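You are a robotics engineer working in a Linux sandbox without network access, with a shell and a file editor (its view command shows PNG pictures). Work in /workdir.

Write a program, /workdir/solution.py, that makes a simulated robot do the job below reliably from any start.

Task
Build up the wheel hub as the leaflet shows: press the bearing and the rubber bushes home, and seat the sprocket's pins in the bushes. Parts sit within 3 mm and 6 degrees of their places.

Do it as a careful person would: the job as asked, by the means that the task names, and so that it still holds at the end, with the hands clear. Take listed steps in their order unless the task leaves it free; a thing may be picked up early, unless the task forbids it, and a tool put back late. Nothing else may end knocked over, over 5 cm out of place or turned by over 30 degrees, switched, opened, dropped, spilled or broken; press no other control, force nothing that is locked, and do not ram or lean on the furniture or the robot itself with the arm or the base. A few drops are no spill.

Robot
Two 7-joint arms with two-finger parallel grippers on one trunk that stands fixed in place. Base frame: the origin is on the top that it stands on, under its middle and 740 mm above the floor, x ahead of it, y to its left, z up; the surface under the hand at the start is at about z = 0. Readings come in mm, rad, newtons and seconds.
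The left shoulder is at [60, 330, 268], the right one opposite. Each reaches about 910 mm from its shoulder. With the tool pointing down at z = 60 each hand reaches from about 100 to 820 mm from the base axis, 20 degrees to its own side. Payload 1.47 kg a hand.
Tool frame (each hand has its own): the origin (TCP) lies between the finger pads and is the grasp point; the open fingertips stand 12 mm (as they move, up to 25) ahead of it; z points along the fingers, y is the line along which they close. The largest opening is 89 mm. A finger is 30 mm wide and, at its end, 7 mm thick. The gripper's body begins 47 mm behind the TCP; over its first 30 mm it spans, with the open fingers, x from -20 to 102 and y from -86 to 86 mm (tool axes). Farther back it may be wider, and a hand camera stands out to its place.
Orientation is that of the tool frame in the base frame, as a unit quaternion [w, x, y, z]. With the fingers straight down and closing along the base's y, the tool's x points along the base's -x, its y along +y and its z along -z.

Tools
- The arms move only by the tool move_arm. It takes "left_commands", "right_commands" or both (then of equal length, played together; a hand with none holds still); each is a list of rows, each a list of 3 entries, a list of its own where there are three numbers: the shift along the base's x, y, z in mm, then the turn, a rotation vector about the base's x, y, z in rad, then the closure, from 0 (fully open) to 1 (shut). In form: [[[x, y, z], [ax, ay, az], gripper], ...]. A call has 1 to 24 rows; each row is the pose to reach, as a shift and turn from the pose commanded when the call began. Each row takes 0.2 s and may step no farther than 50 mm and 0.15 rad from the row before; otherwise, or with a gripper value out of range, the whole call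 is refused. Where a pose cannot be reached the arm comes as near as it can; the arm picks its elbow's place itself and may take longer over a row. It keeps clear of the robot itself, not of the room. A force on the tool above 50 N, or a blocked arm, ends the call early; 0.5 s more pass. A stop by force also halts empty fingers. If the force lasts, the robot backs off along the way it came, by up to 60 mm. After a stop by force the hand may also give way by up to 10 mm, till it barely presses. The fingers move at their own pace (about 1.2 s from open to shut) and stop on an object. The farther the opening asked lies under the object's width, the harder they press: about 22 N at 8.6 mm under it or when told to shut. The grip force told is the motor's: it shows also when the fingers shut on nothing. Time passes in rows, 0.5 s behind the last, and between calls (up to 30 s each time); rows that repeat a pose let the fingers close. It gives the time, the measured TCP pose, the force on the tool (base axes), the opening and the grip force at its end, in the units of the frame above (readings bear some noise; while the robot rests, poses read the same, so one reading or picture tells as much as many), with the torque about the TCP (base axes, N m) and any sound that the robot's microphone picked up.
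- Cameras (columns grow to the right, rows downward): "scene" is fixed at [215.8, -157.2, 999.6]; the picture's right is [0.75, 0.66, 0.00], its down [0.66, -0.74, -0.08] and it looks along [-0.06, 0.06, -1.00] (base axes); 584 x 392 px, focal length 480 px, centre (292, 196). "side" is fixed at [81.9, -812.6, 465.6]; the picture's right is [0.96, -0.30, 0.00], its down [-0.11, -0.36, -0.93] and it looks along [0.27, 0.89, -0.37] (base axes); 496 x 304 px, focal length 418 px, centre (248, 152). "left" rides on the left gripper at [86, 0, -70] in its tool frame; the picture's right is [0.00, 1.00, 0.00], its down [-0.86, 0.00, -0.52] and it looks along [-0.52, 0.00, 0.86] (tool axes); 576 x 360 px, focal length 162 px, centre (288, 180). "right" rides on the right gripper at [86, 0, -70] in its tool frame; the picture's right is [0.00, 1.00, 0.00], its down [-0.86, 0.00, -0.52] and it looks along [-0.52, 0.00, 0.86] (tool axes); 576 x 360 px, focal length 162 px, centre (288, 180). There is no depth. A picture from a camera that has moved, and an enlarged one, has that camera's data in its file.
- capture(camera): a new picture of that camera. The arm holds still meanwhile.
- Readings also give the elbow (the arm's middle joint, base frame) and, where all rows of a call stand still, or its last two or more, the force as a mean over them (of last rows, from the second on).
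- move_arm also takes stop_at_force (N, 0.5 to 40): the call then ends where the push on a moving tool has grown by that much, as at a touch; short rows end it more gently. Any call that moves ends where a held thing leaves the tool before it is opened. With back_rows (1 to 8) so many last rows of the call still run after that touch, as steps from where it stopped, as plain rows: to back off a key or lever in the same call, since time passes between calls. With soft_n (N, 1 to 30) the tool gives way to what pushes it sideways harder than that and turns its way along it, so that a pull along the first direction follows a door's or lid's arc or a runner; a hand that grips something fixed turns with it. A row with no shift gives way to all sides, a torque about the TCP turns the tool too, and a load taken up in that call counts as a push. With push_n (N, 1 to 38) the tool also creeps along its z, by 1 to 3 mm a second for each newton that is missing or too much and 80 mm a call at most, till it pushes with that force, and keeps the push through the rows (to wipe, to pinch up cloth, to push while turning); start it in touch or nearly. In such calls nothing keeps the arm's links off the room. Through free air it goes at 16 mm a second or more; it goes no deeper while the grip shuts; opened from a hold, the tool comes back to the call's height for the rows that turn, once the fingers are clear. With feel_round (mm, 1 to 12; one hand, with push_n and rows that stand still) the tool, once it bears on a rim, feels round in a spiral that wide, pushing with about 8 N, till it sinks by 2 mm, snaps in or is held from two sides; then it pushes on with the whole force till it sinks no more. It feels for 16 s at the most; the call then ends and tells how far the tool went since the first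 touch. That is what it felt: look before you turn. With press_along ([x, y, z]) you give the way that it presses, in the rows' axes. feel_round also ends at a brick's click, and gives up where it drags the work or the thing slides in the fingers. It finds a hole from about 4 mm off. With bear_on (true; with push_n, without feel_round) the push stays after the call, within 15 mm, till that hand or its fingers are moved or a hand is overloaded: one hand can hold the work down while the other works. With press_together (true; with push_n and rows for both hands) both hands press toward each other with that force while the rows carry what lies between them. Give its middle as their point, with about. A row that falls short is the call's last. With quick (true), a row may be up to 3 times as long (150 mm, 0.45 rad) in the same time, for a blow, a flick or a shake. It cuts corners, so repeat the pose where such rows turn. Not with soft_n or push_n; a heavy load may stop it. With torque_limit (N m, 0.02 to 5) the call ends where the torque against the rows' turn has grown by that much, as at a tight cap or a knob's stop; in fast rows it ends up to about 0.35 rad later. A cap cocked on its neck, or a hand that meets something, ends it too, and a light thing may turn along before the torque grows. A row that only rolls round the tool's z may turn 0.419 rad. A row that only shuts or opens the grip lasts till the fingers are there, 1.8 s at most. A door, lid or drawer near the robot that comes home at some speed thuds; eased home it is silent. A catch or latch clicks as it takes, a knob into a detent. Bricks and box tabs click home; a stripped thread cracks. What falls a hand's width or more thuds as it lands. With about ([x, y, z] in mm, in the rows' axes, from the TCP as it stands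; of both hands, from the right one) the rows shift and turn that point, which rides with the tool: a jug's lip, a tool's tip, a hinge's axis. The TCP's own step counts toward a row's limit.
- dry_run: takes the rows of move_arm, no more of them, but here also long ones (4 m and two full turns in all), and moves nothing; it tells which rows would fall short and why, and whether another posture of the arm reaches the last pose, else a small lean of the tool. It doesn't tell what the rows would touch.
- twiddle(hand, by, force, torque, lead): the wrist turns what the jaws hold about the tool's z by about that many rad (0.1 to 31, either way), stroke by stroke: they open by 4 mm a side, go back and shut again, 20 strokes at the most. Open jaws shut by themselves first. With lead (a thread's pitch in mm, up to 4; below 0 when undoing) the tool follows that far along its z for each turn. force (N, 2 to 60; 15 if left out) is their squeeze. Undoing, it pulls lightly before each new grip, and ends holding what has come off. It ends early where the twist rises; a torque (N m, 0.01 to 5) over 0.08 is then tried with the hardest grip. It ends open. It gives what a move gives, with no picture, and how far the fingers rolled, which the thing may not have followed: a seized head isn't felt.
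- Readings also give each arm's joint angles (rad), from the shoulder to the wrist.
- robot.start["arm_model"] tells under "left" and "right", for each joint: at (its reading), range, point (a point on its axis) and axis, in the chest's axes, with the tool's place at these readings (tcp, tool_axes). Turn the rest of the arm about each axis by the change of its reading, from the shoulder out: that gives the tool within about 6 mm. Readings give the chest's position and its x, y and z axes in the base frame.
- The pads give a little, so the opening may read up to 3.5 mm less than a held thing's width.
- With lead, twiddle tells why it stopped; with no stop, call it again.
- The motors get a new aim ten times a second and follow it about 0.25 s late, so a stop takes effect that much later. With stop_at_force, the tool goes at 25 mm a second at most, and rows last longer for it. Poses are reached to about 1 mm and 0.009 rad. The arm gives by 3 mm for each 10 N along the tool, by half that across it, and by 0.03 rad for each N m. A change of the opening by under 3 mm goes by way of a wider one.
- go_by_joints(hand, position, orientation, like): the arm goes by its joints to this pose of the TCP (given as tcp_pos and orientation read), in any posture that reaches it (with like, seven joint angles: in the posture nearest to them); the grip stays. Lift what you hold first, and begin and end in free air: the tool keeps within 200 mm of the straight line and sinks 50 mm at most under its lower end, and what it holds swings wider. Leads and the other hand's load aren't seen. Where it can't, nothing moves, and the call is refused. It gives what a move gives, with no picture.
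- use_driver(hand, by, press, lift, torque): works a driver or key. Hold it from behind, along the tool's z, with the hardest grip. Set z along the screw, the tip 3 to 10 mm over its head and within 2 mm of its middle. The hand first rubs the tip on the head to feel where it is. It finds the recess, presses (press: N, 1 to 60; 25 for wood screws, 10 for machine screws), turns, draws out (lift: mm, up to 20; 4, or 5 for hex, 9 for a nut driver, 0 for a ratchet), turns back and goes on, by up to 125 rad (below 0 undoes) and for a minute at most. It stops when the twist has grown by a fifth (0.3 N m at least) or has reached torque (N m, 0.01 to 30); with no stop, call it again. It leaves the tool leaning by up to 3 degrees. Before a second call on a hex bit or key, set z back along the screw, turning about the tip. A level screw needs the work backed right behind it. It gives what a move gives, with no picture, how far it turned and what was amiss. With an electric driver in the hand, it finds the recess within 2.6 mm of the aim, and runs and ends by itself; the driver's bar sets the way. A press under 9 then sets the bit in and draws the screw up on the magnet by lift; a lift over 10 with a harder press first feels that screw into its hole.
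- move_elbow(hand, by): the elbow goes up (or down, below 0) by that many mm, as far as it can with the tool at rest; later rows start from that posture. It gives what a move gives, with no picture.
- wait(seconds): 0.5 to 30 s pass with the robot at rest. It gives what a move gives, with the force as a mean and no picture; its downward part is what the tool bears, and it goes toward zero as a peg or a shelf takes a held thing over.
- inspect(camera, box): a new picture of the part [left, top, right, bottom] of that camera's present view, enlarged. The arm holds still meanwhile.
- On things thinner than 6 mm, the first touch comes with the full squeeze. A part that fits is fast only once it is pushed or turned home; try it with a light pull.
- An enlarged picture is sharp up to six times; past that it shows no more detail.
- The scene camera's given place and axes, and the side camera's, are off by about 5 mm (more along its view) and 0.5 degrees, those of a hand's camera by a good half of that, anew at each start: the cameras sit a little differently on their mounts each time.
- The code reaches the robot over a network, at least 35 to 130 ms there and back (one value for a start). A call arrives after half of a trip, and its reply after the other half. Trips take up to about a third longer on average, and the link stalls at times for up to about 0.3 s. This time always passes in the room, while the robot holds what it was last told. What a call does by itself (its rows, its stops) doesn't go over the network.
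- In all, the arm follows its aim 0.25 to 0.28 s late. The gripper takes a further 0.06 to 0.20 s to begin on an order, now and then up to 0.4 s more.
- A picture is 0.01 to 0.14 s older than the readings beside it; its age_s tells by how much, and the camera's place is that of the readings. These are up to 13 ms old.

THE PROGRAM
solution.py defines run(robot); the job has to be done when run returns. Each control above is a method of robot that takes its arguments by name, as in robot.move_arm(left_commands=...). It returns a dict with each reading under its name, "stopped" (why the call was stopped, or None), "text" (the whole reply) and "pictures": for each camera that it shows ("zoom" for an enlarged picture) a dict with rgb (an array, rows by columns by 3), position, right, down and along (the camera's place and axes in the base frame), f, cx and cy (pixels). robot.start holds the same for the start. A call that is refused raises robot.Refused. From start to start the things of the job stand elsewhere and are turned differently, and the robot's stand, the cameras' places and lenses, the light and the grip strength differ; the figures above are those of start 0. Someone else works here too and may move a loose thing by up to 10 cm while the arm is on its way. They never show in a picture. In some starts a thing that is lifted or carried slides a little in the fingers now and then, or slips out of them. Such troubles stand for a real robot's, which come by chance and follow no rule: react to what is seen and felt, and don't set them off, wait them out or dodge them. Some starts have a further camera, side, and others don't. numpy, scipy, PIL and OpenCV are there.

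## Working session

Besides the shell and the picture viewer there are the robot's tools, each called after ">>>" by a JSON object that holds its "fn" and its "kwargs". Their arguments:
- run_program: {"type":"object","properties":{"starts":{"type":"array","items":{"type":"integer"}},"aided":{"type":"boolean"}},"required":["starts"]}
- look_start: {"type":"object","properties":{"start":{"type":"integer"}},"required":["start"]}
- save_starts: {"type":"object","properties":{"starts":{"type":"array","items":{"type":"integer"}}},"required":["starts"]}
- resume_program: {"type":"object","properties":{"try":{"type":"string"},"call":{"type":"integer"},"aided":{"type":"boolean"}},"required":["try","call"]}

Start 0 reads:
t: 0.0
left_tcp_pos: [378.0, 102.2, 317.2]
left_orientation: [0.0, 0.0, 1.0, 0.0]
left_contact_force: [-0.1, -0.3, -0.4]
left_ft_torque: [-0.01, -0.01, 0.02]
left_finger_gap: 88.9
left_grasp_force: 0.1
left_joint angles: [0.866, -0.305, -0.208, 2.089, -0.065, 1.353, -2.461]
left_elbow: [41.8, 369.5, 562.0]
right_tcp_pos: [368.7, -279.6, 342.8]
right_orientation: [0.0, 0.0, 1.0, 0.0]
right_contact_force: [-0.3, -0.3, -0.1]
right_ft_torque: [0.01, 0.04, 0.0]
right_finger_gap: 88.7
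right_grasp_force: 0.1
right_joint angles: [1.253, -0.834, -0.686, 2.19, -0.489, 1.648, -2.433]
right_elbow: [34.3, -522.1, 498.1]
chest position: [-0.0, 0.0, 268.1]
chest axes: [[1.0, 0.0004, 0.0], [-0.0004, 1.0, 0.0], [0.0, 0.0, 1.0]]
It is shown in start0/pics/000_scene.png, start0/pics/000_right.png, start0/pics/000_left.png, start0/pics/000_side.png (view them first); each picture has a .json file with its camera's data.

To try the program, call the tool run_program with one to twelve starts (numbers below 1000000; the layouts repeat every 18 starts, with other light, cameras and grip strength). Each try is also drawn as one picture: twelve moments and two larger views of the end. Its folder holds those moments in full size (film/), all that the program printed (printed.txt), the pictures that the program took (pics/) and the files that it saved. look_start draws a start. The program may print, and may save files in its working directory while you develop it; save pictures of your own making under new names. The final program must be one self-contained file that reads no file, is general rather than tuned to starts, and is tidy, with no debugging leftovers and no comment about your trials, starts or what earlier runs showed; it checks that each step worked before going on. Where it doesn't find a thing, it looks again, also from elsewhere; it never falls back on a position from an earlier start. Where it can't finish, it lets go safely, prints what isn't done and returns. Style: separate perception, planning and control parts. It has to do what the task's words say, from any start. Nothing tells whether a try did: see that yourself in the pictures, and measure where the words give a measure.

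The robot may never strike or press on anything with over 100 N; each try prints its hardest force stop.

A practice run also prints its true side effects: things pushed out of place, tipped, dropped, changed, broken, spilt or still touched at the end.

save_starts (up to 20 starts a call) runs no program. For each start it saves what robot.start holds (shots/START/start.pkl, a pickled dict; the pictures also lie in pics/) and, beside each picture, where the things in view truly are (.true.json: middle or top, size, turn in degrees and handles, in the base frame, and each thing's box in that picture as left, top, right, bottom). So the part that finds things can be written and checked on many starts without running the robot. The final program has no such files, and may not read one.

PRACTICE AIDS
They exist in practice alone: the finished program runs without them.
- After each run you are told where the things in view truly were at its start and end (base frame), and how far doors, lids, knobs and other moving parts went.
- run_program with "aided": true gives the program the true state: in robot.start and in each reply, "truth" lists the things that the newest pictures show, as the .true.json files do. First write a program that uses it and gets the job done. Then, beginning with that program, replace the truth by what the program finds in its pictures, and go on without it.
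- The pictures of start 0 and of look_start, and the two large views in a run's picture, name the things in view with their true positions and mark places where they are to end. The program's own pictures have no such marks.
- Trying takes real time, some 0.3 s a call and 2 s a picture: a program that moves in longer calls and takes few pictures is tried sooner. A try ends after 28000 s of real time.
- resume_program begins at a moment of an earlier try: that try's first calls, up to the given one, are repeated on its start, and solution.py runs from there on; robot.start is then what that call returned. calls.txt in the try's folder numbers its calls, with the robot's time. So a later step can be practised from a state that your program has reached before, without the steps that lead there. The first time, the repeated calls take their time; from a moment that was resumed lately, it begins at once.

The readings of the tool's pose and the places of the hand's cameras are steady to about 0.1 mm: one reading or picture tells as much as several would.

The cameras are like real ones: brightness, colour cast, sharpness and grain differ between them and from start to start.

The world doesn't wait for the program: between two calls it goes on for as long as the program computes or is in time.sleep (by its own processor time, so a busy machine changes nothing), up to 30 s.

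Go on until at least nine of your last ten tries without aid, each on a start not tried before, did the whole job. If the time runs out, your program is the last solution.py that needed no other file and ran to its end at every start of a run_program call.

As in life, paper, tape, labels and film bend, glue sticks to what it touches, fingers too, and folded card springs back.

```bash
cd /workdir; ls -laR . | head -50; for f in start0/pics/*.json; do echo $f; cat $f; echo; done; nproc; free -g; python3 -c "import cv2, scipy, numpy; print(cv2.__version__, scipy.__version__, numpy.__version__)"
```

```text
.:
total 16
drwxr-xr-x  4 agent agent 4096 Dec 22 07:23 .
drwxr-xr-x 22 root  root  4096 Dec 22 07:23 ..
drwxr-xr-x  2 agent agent 4096 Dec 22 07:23 pics
drwxr-xr-x  3 agent agent 4096 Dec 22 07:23 start0

./pics:
total 8
drwxr-xr-x 2 agent agent 4096 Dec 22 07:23 .
drwxr-xr-x 4 agent agent 4096 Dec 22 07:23 ..

./start0:
total 12
drwxr-xr-x 3 agent agent 4096 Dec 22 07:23 .
drwxr-xr-x 4 agent agent 4096 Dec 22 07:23 ..
drwxr-xr-x 2 agent agent 4096 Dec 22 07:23 pics

./start0/pics:
total 1196
drwxr-xr-x 2 agent agent   4096 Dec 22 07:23 .
drwxr-xr-x 3 agent agent   4096 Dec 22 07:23 ..
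-rw-r--r-- 1 agent agent    192 Jan  1  1970 000_left.json
-rw-r--r-- 1 agent agent 311150 Jan  1  1970 000_left.png
-rw-r--r-- 1 agent agent    191 Jan  1  1970 000_right.json
-rw-r--r-- 1 agent agent 292772 Jan  1  1970 000_right.png
-rw-r--r-- 1 agent agent    192 Jan  1  1970 000_scene.json
-rw-r--r-- 1 agent agent 340910 Jan  1  1970 000_scene.png
-rw-r--r-- 1 agent agent    194 Jan  1  1970 000_side.json
-rw-r--r-- 1 agent agent 248038 Jan  1  1970 000_side.png
start0/pics/000_left.json
{"position": [291.8, 103.0, 387.6], "right": [0.0012, 1.0, -0.0001], "down": [0.8562, -0.001, 0.5167], "along": [0.5167, -0.0007, -0.8562], "f": 161.9, "cx": 288.0, "cy": 180.0, "age_s": 0.04}
start0/pics/000_right.json
{"position": [282.4, -279.8, 412.2], "right": [0.0013, 1.0, 0.0], "down": [0.8565, -0.0012, 0.5163], "along": [0.5163, -0.0007, -0.8565], "f": 161.9, "cx": 288.0, "cy": 180.0, "age_s": 0.027}
start0/pics/000_scene.json
{"position": [215.8, -157.2, 999.6], "right": [0.7474, 0.6644, 0.0], "down": [0.662, -0.7448, -0.0842], "along": [-0.056, 0.063, -0.9964], "f": 479.6, "cx": 292.0, "cy": 196.0, "age_s": 0.055}
start0/pics/000_side.json
{"position": [81.9, -812.6, 465.6], "right": [0.9551, -0.2963, 0.0], "down": [-0.1106, -0.3566, -0.9277], "along": [0.2749, 0.886, -0.3733], "f": 417.6, "cx": 248.0, "cy": 152.0, "age_s": 0.027}
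2
               total        used        free      shared  buff/cache   available
Mem:               3           0           3           0           0           3
Swap:              0           0           0
4.12.0 1.16.1 2.3.5
```

View /workdir/start0/pics/000_scene.png

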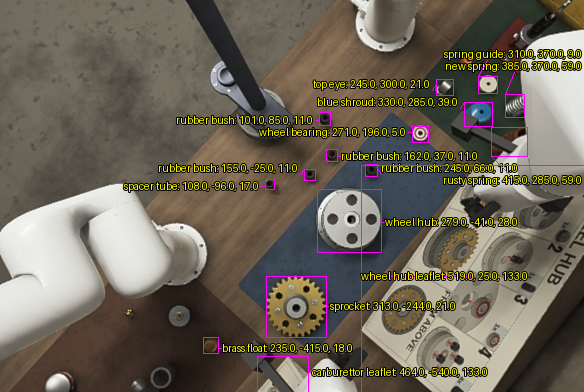

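View /workdir/start0/pics/000_right.png

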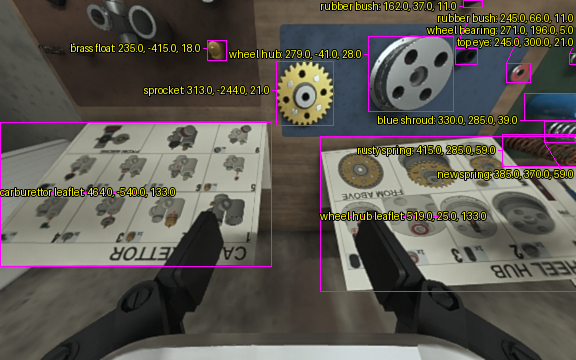

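View /workdir/start0/pics/000_left.png

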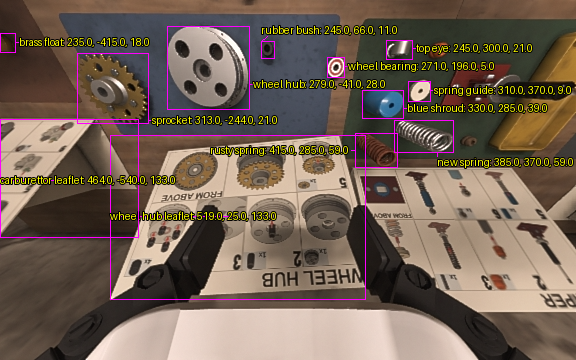

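View /workdir/start0/pics/000_side.png

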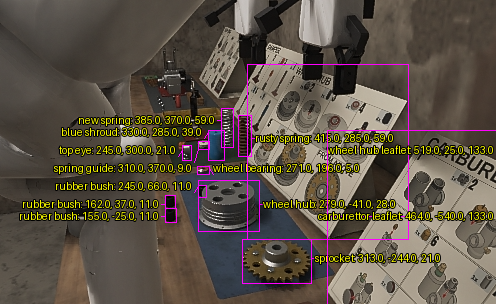

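>>> {"fn": "save_starts", "kwargs": {"starts": [0,1,2,3,4,5,6,7,8,9,10,11,12,13,14,15,16,17]}}

```text
shots/0: start.pkl, pics/000_scene.true.json, pics/000_right.true.json, pics/000_left.true.json, pics/000_side.true.json
shots/1: start.pkl, pics/000_scene.true.json, pics/000_right.true.json, pics/000_left.true.json, pics/000_side.true.json
shots/2: start.pkl, pics/000_scene.true.json, pics/000_right.true.json, pics/000_left.true.json, pics/000_side.true.json
shots/3: start.pkl, pics/000_scene.true.json, pics/000_right.true.json, pics/000_left.true.json, pics/000_side.true.json
shots/4: start.pkl, pics/000_scene.true.json, pics/000_right.true.json, pics/000_left.true.json, pics/000_side.true.json
shots/5: start.pkl, pics/000_scene.true.json, pics/000_right.true.json, pics/000_left.true.json, pics/000_side.true.json
shots/6: start.pkl, pics/000_scene.true.json, pics/000_right.true.json, pics/000_left.true.json, pics/000_side.true.json
shots/7: start.pkl, pics/000_scene.true.json, pics/000_right.true.json, pics/000_left.true.json, pics/000_side.true.json
shots/8: start.pkl, pics/000_scene.true.json, pics/000_right.true.json, pics/000_left.true.json, pics/000_side.true.json
shots/9: start.pkl, pics/000_scene.true.json, pics/000_right.true.json, pics/000_left.true.json, pics/000_side.true.json
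shots/10: start.pkl, pics/000_scene.true.json, pics/000_right.true.json, pics/000_left.true.json, pics/000_side.true.json
shots/11: start.pkl, pics/000_scene.true.json, pics/000_right.true.json, pics/000_left.true.json, pics/000_side.true.json
shots/12: start.pkl, pics/000_scene.true.json, pics/000_right.true.json, pics/000_left.true.json, pics/000_side.true.json
shots/13: start.pkl, pics/000_scene.true.json, pics/000_right.true.json, pics/000_left.true.json, pics/000_side.true.json
shots/14: start.pkl, pics/000_scene.true.json, pics/000_right.true.json, pics/000_left.true.json, pics/000_side.true.json
shots/15: start.pkl, pics/000_scene.true.json, pics/000_right.true.json, pics/000_left.true.json, pics/000_side.true.json
shots/16: start.pkl, pics/000_scene.true.json, pics/000_right.true.json, pics/000_left.true.json, pics/000_side.true.json
shots/17: start.pkl, pics/000_scene.true.json, pics/000_right.true.json, pics/000_left.true.json, pics/000_side.true.json
```

```bash
cd /workdir; cat > solution.py <<'EOF'
def run(robot):
    print(robot.start.keys())
    print(robot.start['text'])
    print(robot.start.get('truth'))
    print(robot.start['arm_model'])
    for cam, box in [("left",[110,130,370,300]),("left",[150,140,260,210]),("left",[230,140,340,210]),("left",[120,190,240,280]),("left",[220,190,350,290]),
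                     ("scene",[360,200,584,392]),("side",[245,60,410,240]),("scene",[300,170,400,270]),("scene",[250,260,350,350]),("scene",[250,100,440,200]),("side",[150,160,330,290])]:
        r = robot.inspect(camera=cam, box=box)
        print(r['text'])
        print({k:(v if k!='rgb' else v.shape) for k,v in r['pictures']['zoom'].items()})
EOF
```

```text
(no output)
```

>>> {"fn": "run_program", "kwargs": {"starts": [0], "aided": true}}

```text
start 0: the program ran to its end; ended at 1 s after 11 calls; force stops 0; side effects: none; picture: runs/002_start0/film.png
truly, at the start (base frame, mm): wheel hub middle [279.0, -41.0, 28.0], turned 176.0 degrees; spacer tube middle [108.0, -96.0, 17.0], turned -124.0 degrees; sprocket middle [313.0, -244.0, 21.0], turned 10.0 degrees; wheel bearing middle [271.0, 196.0, 5.0], turned 150.0 degrees; rubber bush middle [245.0, 66.0, 11.0], turned 102.0 degrees; rubber bush middle [162.0, 37.0, 11.0], turned 110.0 degrees; rubber bush middle [155.0, -25.0, 11.0], turned 102.0 degrees; rubber bush middle [101.0, 85.0, 11.0], turned -36.0 degrees; wheel hub leaflet middle [519.0, 25.0, 133.0], turned -84.0 degrees; rusty spring middle [415.0, 285.0, 59.0], turned -90.0 degrees; blue shroud middle [330.0, 285.0, 39.0], turned -90.0 degrees; new spring middle [385.0, 370.0, 59.0], turned -90.0 degrees; carburettor leaflet middle [464.0, -540.0, 133.0], turned -90.0 degrees; top eye middle [245.0, 300.0, 21.0], turned -90.0 degrees; brass float middle [235.0, -415.0, 18.0], turned -90.0 degrees; spring guide middle [310.0, 370.0, 9.0], turned -90.0 degrees
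truly, at the end (base frame, mm): wheel hub middle [279.0, -41.0, 28.0], turned 176.0 degrees; spacer tube middle [108.0, -96.0, 17.0], turned -124.0 degrees; sprocket middle [313.0, -244.0, 21.0], turned 10.0 degrees; wheel bearing middle [271.0, 196.0, 5.0], turned 150.0 degrees; rubber bush middle [245.0, 66.0, 11.0], turned 102.0 degrees; rubber bush middle [162.0, 37.0, 11.0], turned 110.0 degrees; rubber bush middle [155.0, -25.0, 11.0], turned 102.0 degrees; rubber bush middle [101.0, 85.0, 11.0], turned -36.0 degrees; wheel hub leaflet middle [519.0, 25.0, 133.0], turned -84.0 degrees; rusty spring middle [415.0, 285.0, 59.0], turned -90.0 degrees; blue shroud middle [330.0, 285.0, 39.0], turned -90.0 degrees; new spring middle [385.0, 370.0, 59.0], turned -90.0 degrees; carburettor leaflet middle [464.0, -540.0, 133.0], turned -90.0 degrees; top eye middle [245.0, 300.0, 21.0], turned -90.0 degrees; brass float middle [235.0, -415.0, 18.0], turned -90.0 degrees; spring guide middle [310.0, 370.0, 9.0], turned -90.0 degrees
0.001 , -0.8561]), 'f': 832.7, 'cx': 303.4, 'cy': 205.7, 'age_s': 0.03, 'rgb': (360, 576, 3)}
4.00 times; it has an f, cx and cy of its own
{'position': array([291.9, 102.9, 387.6]), 'right': array([ 1.6e-03,  1.0e+00, -1.0e-04]), 'down': array([ 0.8561, -0.0013,  0.5169]), 'along': array([ 0.5169, -0.0009, -0.8561]), 'f': 647.7, 'cx': 720.0, 'cy': -40.0, 'age_s': 0.034, 'rgb': (360, 576, 3)}
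3.60 times; it has an f, cx and cy of its own
{'position': array([291.9, 102.9, 387.6]), 'right': array([ 1.6e-03,  1.0e+00, -1.0e-04]), 'down': array([ 0.8561, -0.0013,  0.5168]), 'along': array([ 0.5168, -0.0009, -0.8561]), 'f': 582.9, 'cx': 298.8, 'cy': -36.0, 'age_s': 0.027, 'rgb': (360, 576, 3)}
2.04 times; it has an f, cx and cy of its own
{'position': array([ 215.8, -157.2,  999.6]), 'right': array([0.7474, 0.6644, 0.    ]), 'down': array([ 0.662 , -0.7448, -0.0842]), 'along': array([-0.056 ,  0.063 , -0.9964]), 'f': 979.2, 'cx': -12.2, 'cy': -8.2, 'age_s': 0.036, 'rgb': (392, 584, 3)}
1.69 times; it has an f, cx and cy of its own
{'position': array([  81.9, -812.6,  465.6]), 'right': array([ 0.9551, -0.2963,  0.    ]), 'down': array([-0.1106, -0.3566, -0.9277]), 'along': array([ 0.2749,  0.886 , -0.3733]), 'f': 705.3, 'cx': 113.7, 'cy': 155.4, 'age_s': 0.024, 'rgb': (304, 496, 3)}
3.92 times; it has an f, cx and cy of its own
{'position': array([ 215.8, -157.2,  999.6]), 'right': array([0.7474, 0.6644, 0.    ]), 'down': array([ 0.662 , -0.7448, -0.0842]), 'along': array([-0.056 ,  0.063 , -0.9964]), 'f': 1880.0, 'cx': 64.6, 'cy': 101.9, 'age_s': 0.046, 'rgb': (392, 584, 3)}
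4.36 times; it has an f, cx and cy of its own
{'position': array([ 215.8, -157.2,  999.6]), 'right': array([0.7474, 0.6644, 0.    ]), 'down': array([ 0.662 , -0.7448, -0.0842]), 'along': array([-0.056 ,  0.063 , -0.9964]), 'f': 2088.9, 'cx': 257.2, 'cy': -278.8, 'age_s': 0.049, 'rgb': (392, 584, 3)}
3.07 times; it has an f, cx and cy of its own
{'position': array([ 215.8, -157.2,  999.6]), 'right': array([0.7474, 0.6644, 0.    ]), 'down': array([ 0.662 , -0.7448, -0.0842]), 'along': array([-0.056 ,  0.063 , -0.9964]), 'f': 1474.1, 'cx': 129.1, 'cy': 337.4, 'age_s': 0.033, 'rgb': (392, 584, 3)}
2.34 times; it has an f, cx and cy of its own
{'position': array([  81.9, -812.6,  465.6]), 'right': array([ 0.9551, -0.2963,  0.    ]), 'down': array([-0.1106, -0.3566, -0.9277]), 'along': array([ 0.2749,  0.886 , -0.3733]), 'f': 976.6, 'cx': 266.7, 'cy': -18.7, 'age_s': 0.031, 'rgb': (304, 496, 3)}
```

```bash
cd /workdir; ls -R runs | head -60; head -c 7000 runs/002_start0/printed.txt; echo; cat shots/0/pics/000_scene.true.json
```

```text
runs:
002_start0

runs/002_start0:
calls.txt
film
film.png
pics
printed.txt
solution.py

runs/002_start0/film:
00_0s.png
01_0s.png
02_0s.png
03_0s.png
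04_0s.png
05_0s.png
06_1s.png
07_1s.png
08_1s.png
09_1s.png
10_1s.png
11_1s.png

runs/002_start0/pics:
000_left.json
000_left.png
000_right.json
000_right.png
000_scene.json
000_scene.png
000_side.json
000_side.png
001_zoom.json
001_zoom.png
002_zoom.json
002_zoom.png
003_zoom.json
003_zoom.png
004_zoom.json
004_zoom.png
005_zoom.json
005_zoom.png
006_zoom.json
006_zoom.png
007_zoom.json
007_zoom.png
008_zoom.json
008_zoom.png
009_zoom.json
009_zoom.png
010_zoom.json
010_zoom.png
011_zoom.json
011_zoom.png
dict_keys(['stopped', 'text', 't', 'left_tcp_pos', 'left_orientation', 'left_contact_force', 'left_ft_torque', 'left_finger_gap', 'left_grasp_force', 'left_joint angles', 'left_elbow', 'right_tcp_pos', 'right_orientation', 'right_contact_force', 'right_ft_torque', 'right_finger_gap', 'right_grasp_force', 'right_joint angles', 'right_elbow', 'chest position', 'chest axes', 'truth', 'pictures', 'arm_model'])
t: 0.0
left_tcp_pos: [378.0, 102.2, 317.2]
left_orientation: [0.0, 0.0, 1.0, 0.0]
left_contact_force: [-0.1, -0.3, -0.4]
left_ft_torque: [-0.01, -0.01, 0.02]
left_finger_gap: 88.9
left_grasp_force: 0.1
left_joint angles: [0.866, -0.305, -0.208, 2.089, -0.065, 1.353, -2.461]
left_elbow: [41.8, 369.5, 562.0]
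right_tcp_pos: [368.7, -279.6, 342.8]
right_orientation: [0.0, 0.0, 1.0, 0.0]
right_contact_force: [-0.3, -0.3, -0.1]
right_ft_torque: [0.01, 0.04, 0.0]
right_finger_gap: 88.7
right_grasp_force: 0.1
right_joint angles: [1.253, -0.834, -0.686, 2.19, -0.489, 1.648, -2.433]
right_elbow: [34.3, -522.1, 498.1]
chest position: [-0.0, 0.0, 268.1]
chest axes: [[1.0, 0.0004, 0.0], [-0.0004, 1.0, 0.0], [0.0, 0.0, 1.0]]
[{'name': 'wheel hub', 'centre': [279.0, -41.0, 28.0], 'size': [132.0, 132.0, 56.0], 'yaw': 176.0, 'tilt': 0, 'foot_top_z': [0.0, 56.0]}, {'name': 'spacer tube', 'centre': [108.0, -96.0, 17.0], 'size': [18.0, 18.0, 34.0], 'yaw': -124.0, 'tilt': 0, 'foot_top_z': [0.0, 34.0]}, {'name': 'sprocket', 'centre': [313.0, -244.0, 21.0], 'size': [119.0, 119.0, 42.0], 'yaw': 10.0, 'tilt': 0, 'foot_top_z': [0.0, 42.0]}, {'name': 'wheel bearing', 'centre': [271.0, 196.0, 5.0], 'size': [32.0, 32.0, 10.0], 'yaw': 150.0, 'tilt': 0, 'foot_top_z': [0.0, 10.0]}, {'name': 'rubber bush', 'centre': [245.0, 66.0, 11.0], 'size': [22.0, 22.0, 22.0], 'yaw': 102.0, 'tilt': 0, 'foot_top_z': [0.0, 22.0]}, {'name': 'rubber bush', 'centre': [162.0, 37.0, 11.0], 'size': [22.0, 22.0, 22.0], 'yaw': 110.0, 'tilt': 0, 'foot_top_z': [0.0, 22.0]}, {'name': 'rubber bush', 'centre': [155.0, -25.0, 11.0], 'size': [22.0, 22.0, 22.0], 'yaw': 102.0, 'tilt': 0, 'foot_top_z': [0.0, 22.0]}, {'name': 'rubber bush', 'centre': [101.0, 85.0, 11.0], 'size': [22.0, 22.0, 22.0], 'yaw': -36.0, 'tilt': 0, 'foot_top_z': [0.0, 22.0]}, {'name': 'wheel hub leaflet', 'centre': [519.0, 25.0, 133.0], 'size': [420.0, 193.0, 265.0], 'yaw': -84.0, 'tilt': 0, 'foot_top_z': [0.0, 265.0]}, {'name': 'rusty spring', 'centre': [415.0, 285.0, 59.0], 'size': [36.0, 34.0, 118.0], 'yaw': -90.0, 'tilt': 0, 'foot_top_z': [0.0, 118.0]}, {'name':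 'blue shroud', 'centre': [330.0, 285.0, 39.0], 'size': [44.0, 44.0, 78.0], 'yaw': -90.0, 'tilt': 0, 'foot_top_z': [0.0, 78.0]}, {'name': 'new spring', 'centre': [385.0, 370.0, 59.0], 'size': [36.0, 34.0, 118.0], 'yaw': -90.0, 'tilt': 0, 'foot_top_z': [0.0, 118.0]}, {'name': 'carburettor leaflet', 'centre': [464.0, -540.0, 133.0], 'size': [420.0, 193.0, 265.0], 'yaw': -90.0, 'tilt': 0, 'foot_top_z': [0.0, 265.0]}, {'name': 'top eye', 'centre': [245.0, 300.0, 21.0], 'size': [27.0, 23.0, 42.0], 'yaw': -90.0, 'tilt': 0, 'foot_top_z': [0.0, 42.0]}, {'name': 'brass float', 'centre': [235.0, -415.0, 18.0], 'size': [28.0, 28.0, 36.0], 'yaw': -90.0, 'tilt': 0, 'foot_top_z': [0.0, 37.0]}, {'name': 'spring guide', 'centre': [310.0, 370.0, 9.0], 'size': [36.0, 36.0, 17.0], 'yaw': -90.0, 'tilt': 0, 'foot_top_z': [0.0, 17.0]}]
{'left': {'at': [0.86481, -0.30561, -0.20787, 2.08916, -0.06388, 1.35228, -2.46091], 'range': [[-3.05433, 3.05433], [-2.02458, 2.05949], [-3.05433, 3.05433], [-0.05236, 3.15905], [-3.05433, 3.05433], [-1.65806, 3.10669], [-3.05433, 3.05433]], 'point': [[60.0, 330.0, 0.0], [60.0, 330.0, 0.0], [2.8, 397.1, 279.5], [42.8, 366.8, 294.9], [318.9, 149.8, 296.2], [318.9, 149.8, 296.2], [378.0, 102.1, 199.2]], 'axis': [[0.0, 0.0, -1.0], [0.761, 0.6488, 0.0], [0.1952, -0.2289, -0.9537], [0.6169, 0.7846, -0.0621], [-0.759, 0.6139, 0.2168], [0.6289, 0.7775, 0.0003], [-0.0002, -0.0002, 1.0]], 'slides': [False, False, False, False, False, False, False], 'tcp': [378.1, 102.1, 49.4], 'tool_axes': [[-1.0, -0.0004, -0.0002], [-0.0004, 1.0, 0.0002], [0.0002, 0.0002, -1.0]]}, 'right': {'at': [1.25297, -0.83392, -0.68557, 2.19004, -0.48956, 1.64759, -2.43229], 'range': [[-3.05433, 3.05433], [-2.02458, 2.05949], [-3.05433, 3.05433], [-0.05236, 3.15905], [-3.05433, 3.05433], [-1.65806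, 3.10669], [-3.05433, 3.05433]], 'point': [[60.0, -330.0, 0.0], [60.0, -330.0, 0.0], [-7.8, -536.1, 196.9], [32.3, -520.6, 227.0], [311.1, -329.2, 321.5], [311.1, -329.2, 321.5], [368.8, -279.6, 224.5]], 'axis': [[0.0, 0.0, 1.0], [-0.9499, 0.3124, 0.0], [-0.2314, -0.7036, 0.6719], [-0.6024, 0.6459, 0.4689], [0.7564, 0.6496, 0.0768], [-0.6516, 0.7586, 0.0001], [-0.0001, 0.0, -1.0]], 'slides': [False, False, False, False, False, False, False], 'tcp': [368.8, -279.6, 74.7], 'tool_axes': [[-1.0, -0.0004, 0.0001], [-0.0004, 1.0, 0.0], [-0.0001, 0.0, -1.0]]}}
2.12 times; it has an f, cx and cy of its own
{'position': array([291.9, 102.9, 387.6]), 'right': array([ 1.7e-03,  1.0e+00, -2.0e-04]), 'down': array([ 0.856 , -0.0014,  0.517 ]), 'along': array([ 0.517 , -0.0011, -0.856 ]), 'f': 342.9, 'cx': 389.6, 'cy': 105.9, 'age_s': 0.033, 'rgb': (360, 576, 3)}
5.14 times; it has an f, cx and cy of its own
{'position': array([291.9, 102.9, 387.6]), 'right': array([ 1.7e-03,  1.0e+00, -2.0e-04]), 'down': array([ 0.856 , -0.0014,  0.517 ]), 'along': array([ 0.517, -0.001, -0.856]), 'f': 832.7, 'cx': 714.9, 'cy': 205.7, 'age_s': 0.027, 'rgb': (360, 576, 3)}
5.14 times; it has an f, cx and cy of its own
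{'position': array([291.9, 102.9, 387.6]), 'right': array([ 1.6e-03,  1.0e+00, -1.0e-04]), 'down': array([ 0.8561, -0.0014,  0.5169]), 'along': array([ 0.5169, -0.001 , -0.8561]), 'f': 832.7, 'cx': 303.4, 'cy': 205.7, 'age_s': 0.03, 'rgb': (360, 576, 3)}
4.00 times; it has an f, cx and cy of its own
{'position': array([291.9, 102.9, 387.6]), 'right': array([ 1.6e-03,  1.0e+00, -1.0e-04]), 'down': array([ 0.8561, -0.0013,  0.5169]), 'along': array([ 0.5169, -0.0009, -0.8561]), 'f': 647.7, 'cx': 720.0, 'cy': -40.0, 'age_s': 0.034, 'rgb': (360, 576, 3)}
3.60 times; it has an f, cx and cy of its own
{'position': array([291.9, 102.9, 387.6]), 'right': array([ 1.6e-03,  1.0e+00, -1.0e-04]), 'down': array([ 0.8561, -0.0013,  0.5168]), 'along': array([ 0.5168, -0.0009, -0.8561]), 'f': 582.9, 'cx': 298.8, 'cy': -36.0, 'age_s': 0.027, 'rgb': (360, 576, 3)}
2.04 times; it has an f, cx and cy of its own
{'position': array([ 215.8, -157.2,  999.6]), 'right': array([0.7474, 0.6644, 0.    ]), 'down': array([ 0.662 , -0.7448, -0.0842]), 'along': array([-0.056 ,  0.063 , -0.9964]), 'f': 979.2, 'cx': -12.2, 'cy': -8.2, 'age_s': 0.036, 'rgb': (392, 584, 3)}
1.69 times; it has an f, cx and cy of its own
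{'position': array([  81.9, -812.6,  465.6]), 'right': array([ 0.9551, -0.2963,  0.    ]), 'down': array([-0.1106, -0.3566, -0.9277]), 'along': array([ 0.2749,  0.886 , -0.3733]), 'f': 705.3, 'cx': 113.7, 'cy': 155.4, 'age_s': 0.024, 'rgb': (304, 496, 3)}
3.92 time
{"time_s": 0.0, "things": [{"name": "wheel hub", "centre": [279.0, -41.0, 28.0], "size": [132.0, 132.0, 56.0], "yaw": 176.0, "tilt": 0, "foot_top_z": [0.0, 56.0], "box": [317, 189, 381, 252]}, {"name": "spacer tube", "centre": [108.0, -96.0, 17.0], "size": [18.0, 18.0, 34.0], "yaw": -124.0, "tilt": 0, "foot_top_z": [0.0, 34.0], "box": [265, 179, 274, 189]}, {"name": "sprocket", "centre": [313.0, -244.0, 21.0], "size": [119.0, 119.0, 42.0], "yaw": 10.0, "tilt": 0, "foot_top_z": [0.0, 42.0], "box": [266, 276, 326, 337]}, {"name": "wheel bearing", "centre": [271.0, 196.0, 5.0], "size": [32.0, 32.0, 10.0], "yaw": 150.0, "tilt": 0, "foot_top_z": [0.0, 10.0], "box": [412, 126, 428, 142]}, {"name": "rubber bush", "centre": [245.0, 66.0, 11.0], "size": [22.0, 22.0, 22.0], "yaw": 102.0, "tilt": 0, "foot_top_z": [0.0, 22.0], "box": [365, 164, 377, 176]}, {"name": "rubber bush", "centre": [162.0, 37.0, 11.0], "size": [22.0, 22.0, 22.0], "yaw": 110.0, "tilt": 0, "foot_top_z": [0.0, 22.0], "box": [326, 149, 337, 161]}, {"name": "rubber bush", "centre": [155.0, -25.0, 11.0], "size": [22.0, 22.0, 22.0], "yaw": 102.0, "tilt": 0, "foot_top_z": [0.0, 22.0], "box": [304, 169, 315, 180]}, {"name": "rubber bush", "centre": [101.0, 85.0, 11.0], "size": [22.0, 22.0, 22.0], "yaw": -36.0, "tilt": 0, "foot_top_z": [0.0, 22.0], "box": [319, 112, 330, 125]}, {"name": "wheel hub leaflet", "centre": [519.0, 25.0, 133.0], "size": [420.0, 193.0, 265.0], "yaw": -84.0, "tilt": 0, "foot_top_z": [0.0, 265.0], "box": [361, 165, 584, 392]}, {"name":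 "rusty spring", "centre": [415.0, 285.0, 59.0], "size": [36.0, 34.0, 118.0], "yaw": -90.0, "tilt": 0, "foot_top_z": [0.0, 118.0], "box": [491, 127, 527, 156]}, {"name": "blue shroud", "centre": [330.0, 285.0, 39.0], "size": [44.0, 44.0, 78.0], "yaw": -90.0, "tilt": 0, "foot_top_z": [0.0, 78.0], "box": [464, 102, 492, 126]}, {"name": "new spring", "centre": [385.0, 370.0, 59.0], "size": [36.0, 34.0, 118.0], "yaw": -90.0, "tilt": 0, "foot_top_z": [0.0, 118.0], "box": [505, 94, 524, 117]}, {"name": "carburettor leaflet", "centre": [464.0, -540.0, 133.0], "size": [420.0, 193.0, 265.0], "yaw": -90.0, "tilt": 0, "foot_top_z": [0.0, 265.0], "box": [257, 356, 308, 392]}, {"name": "top eye", "centre": [245.0, 300.0, 21.0], "size": [27.0, 23.0, 42.0], "yaw": -90.0, "tilt": 0, "foot_top_z": [0.0, 42.0], "box": [436, 79, 453, 95]}, {"name": "brass float", "centre": [235.0, -415.0, 18.0], "size": [28.0, 28.0, 36.0], "yaw": -90.0, "tilt": 0, "foot_top_z": [0.0, 37.0], "box": [203, 337, 218, 353]}, {"name": "spring guide", "centre": [310.0, 370.0, 9.0], "size": [36.0, 36.0, 17.0], "yaw": -90.0, "tilt": 0, "foot_top_z": [0.0, 17.0], "box": [478, 76, 497, 93]}]}
```

```bash
cd /workdir; mkdir -p tmp; cat > mont.py <<'EOF'
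import sys
from PIL import Image, ImageDraw
def mont(files, out, cols=2, scale=1.0, rot=0, label=True):
    ims=[Image.open(f).convert('RGB') for f in files]
    if rot: ims=[i.rotate(rot,expand=True) for i in ims]
    ims=[i.resize((int(i.width*scale),int(i.height*scale)),Image.LANCZOS) for i in ims]
    w=max(i.width for i in ims);h=max(i.height for i in ims)
    rows=(len(ims)+cols-1)//cols
    M=Image.new('RGB',(w*cols,h*rows))
    d=ImageDraw.Draw(M)
    for k,i in enumerate(ims):
        M.paste(i,((k%cols)*w,(k//cols)*h))
        if label: d.text(((k%cols)*w+3,(k//cols)*h+3),files[k].replace('runs/','').replace('/pics','').replace('.png',''),fill=(255,255,0))
    M.save(out)
if __name__=='__main__':
    import argparse
    p=argparse.ArgumentParser();p.add_argument('files',nargs='+');p.add_argument('-o',default='tmp/m.png');p.add_argument('-c',type=int,default=2);p.add_argument('-s',type=float,default=1);p.add_argument('-r',type=int,default=0)
    a=p.parse_args();mont(a.files,a.o,a.c,a.s,a.r)
EOF
P=runs/002_start0/pics; python3 mont.py $P/00[1-5]_zoom.png -r 180 -s 1.3 -o tmp/a.png; python3 mont.py $P/00[6-9]_zoom.png $P/01[01]_zoom.png -s 1.2 -o tmp/b.png
```

```text
(no output)
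```

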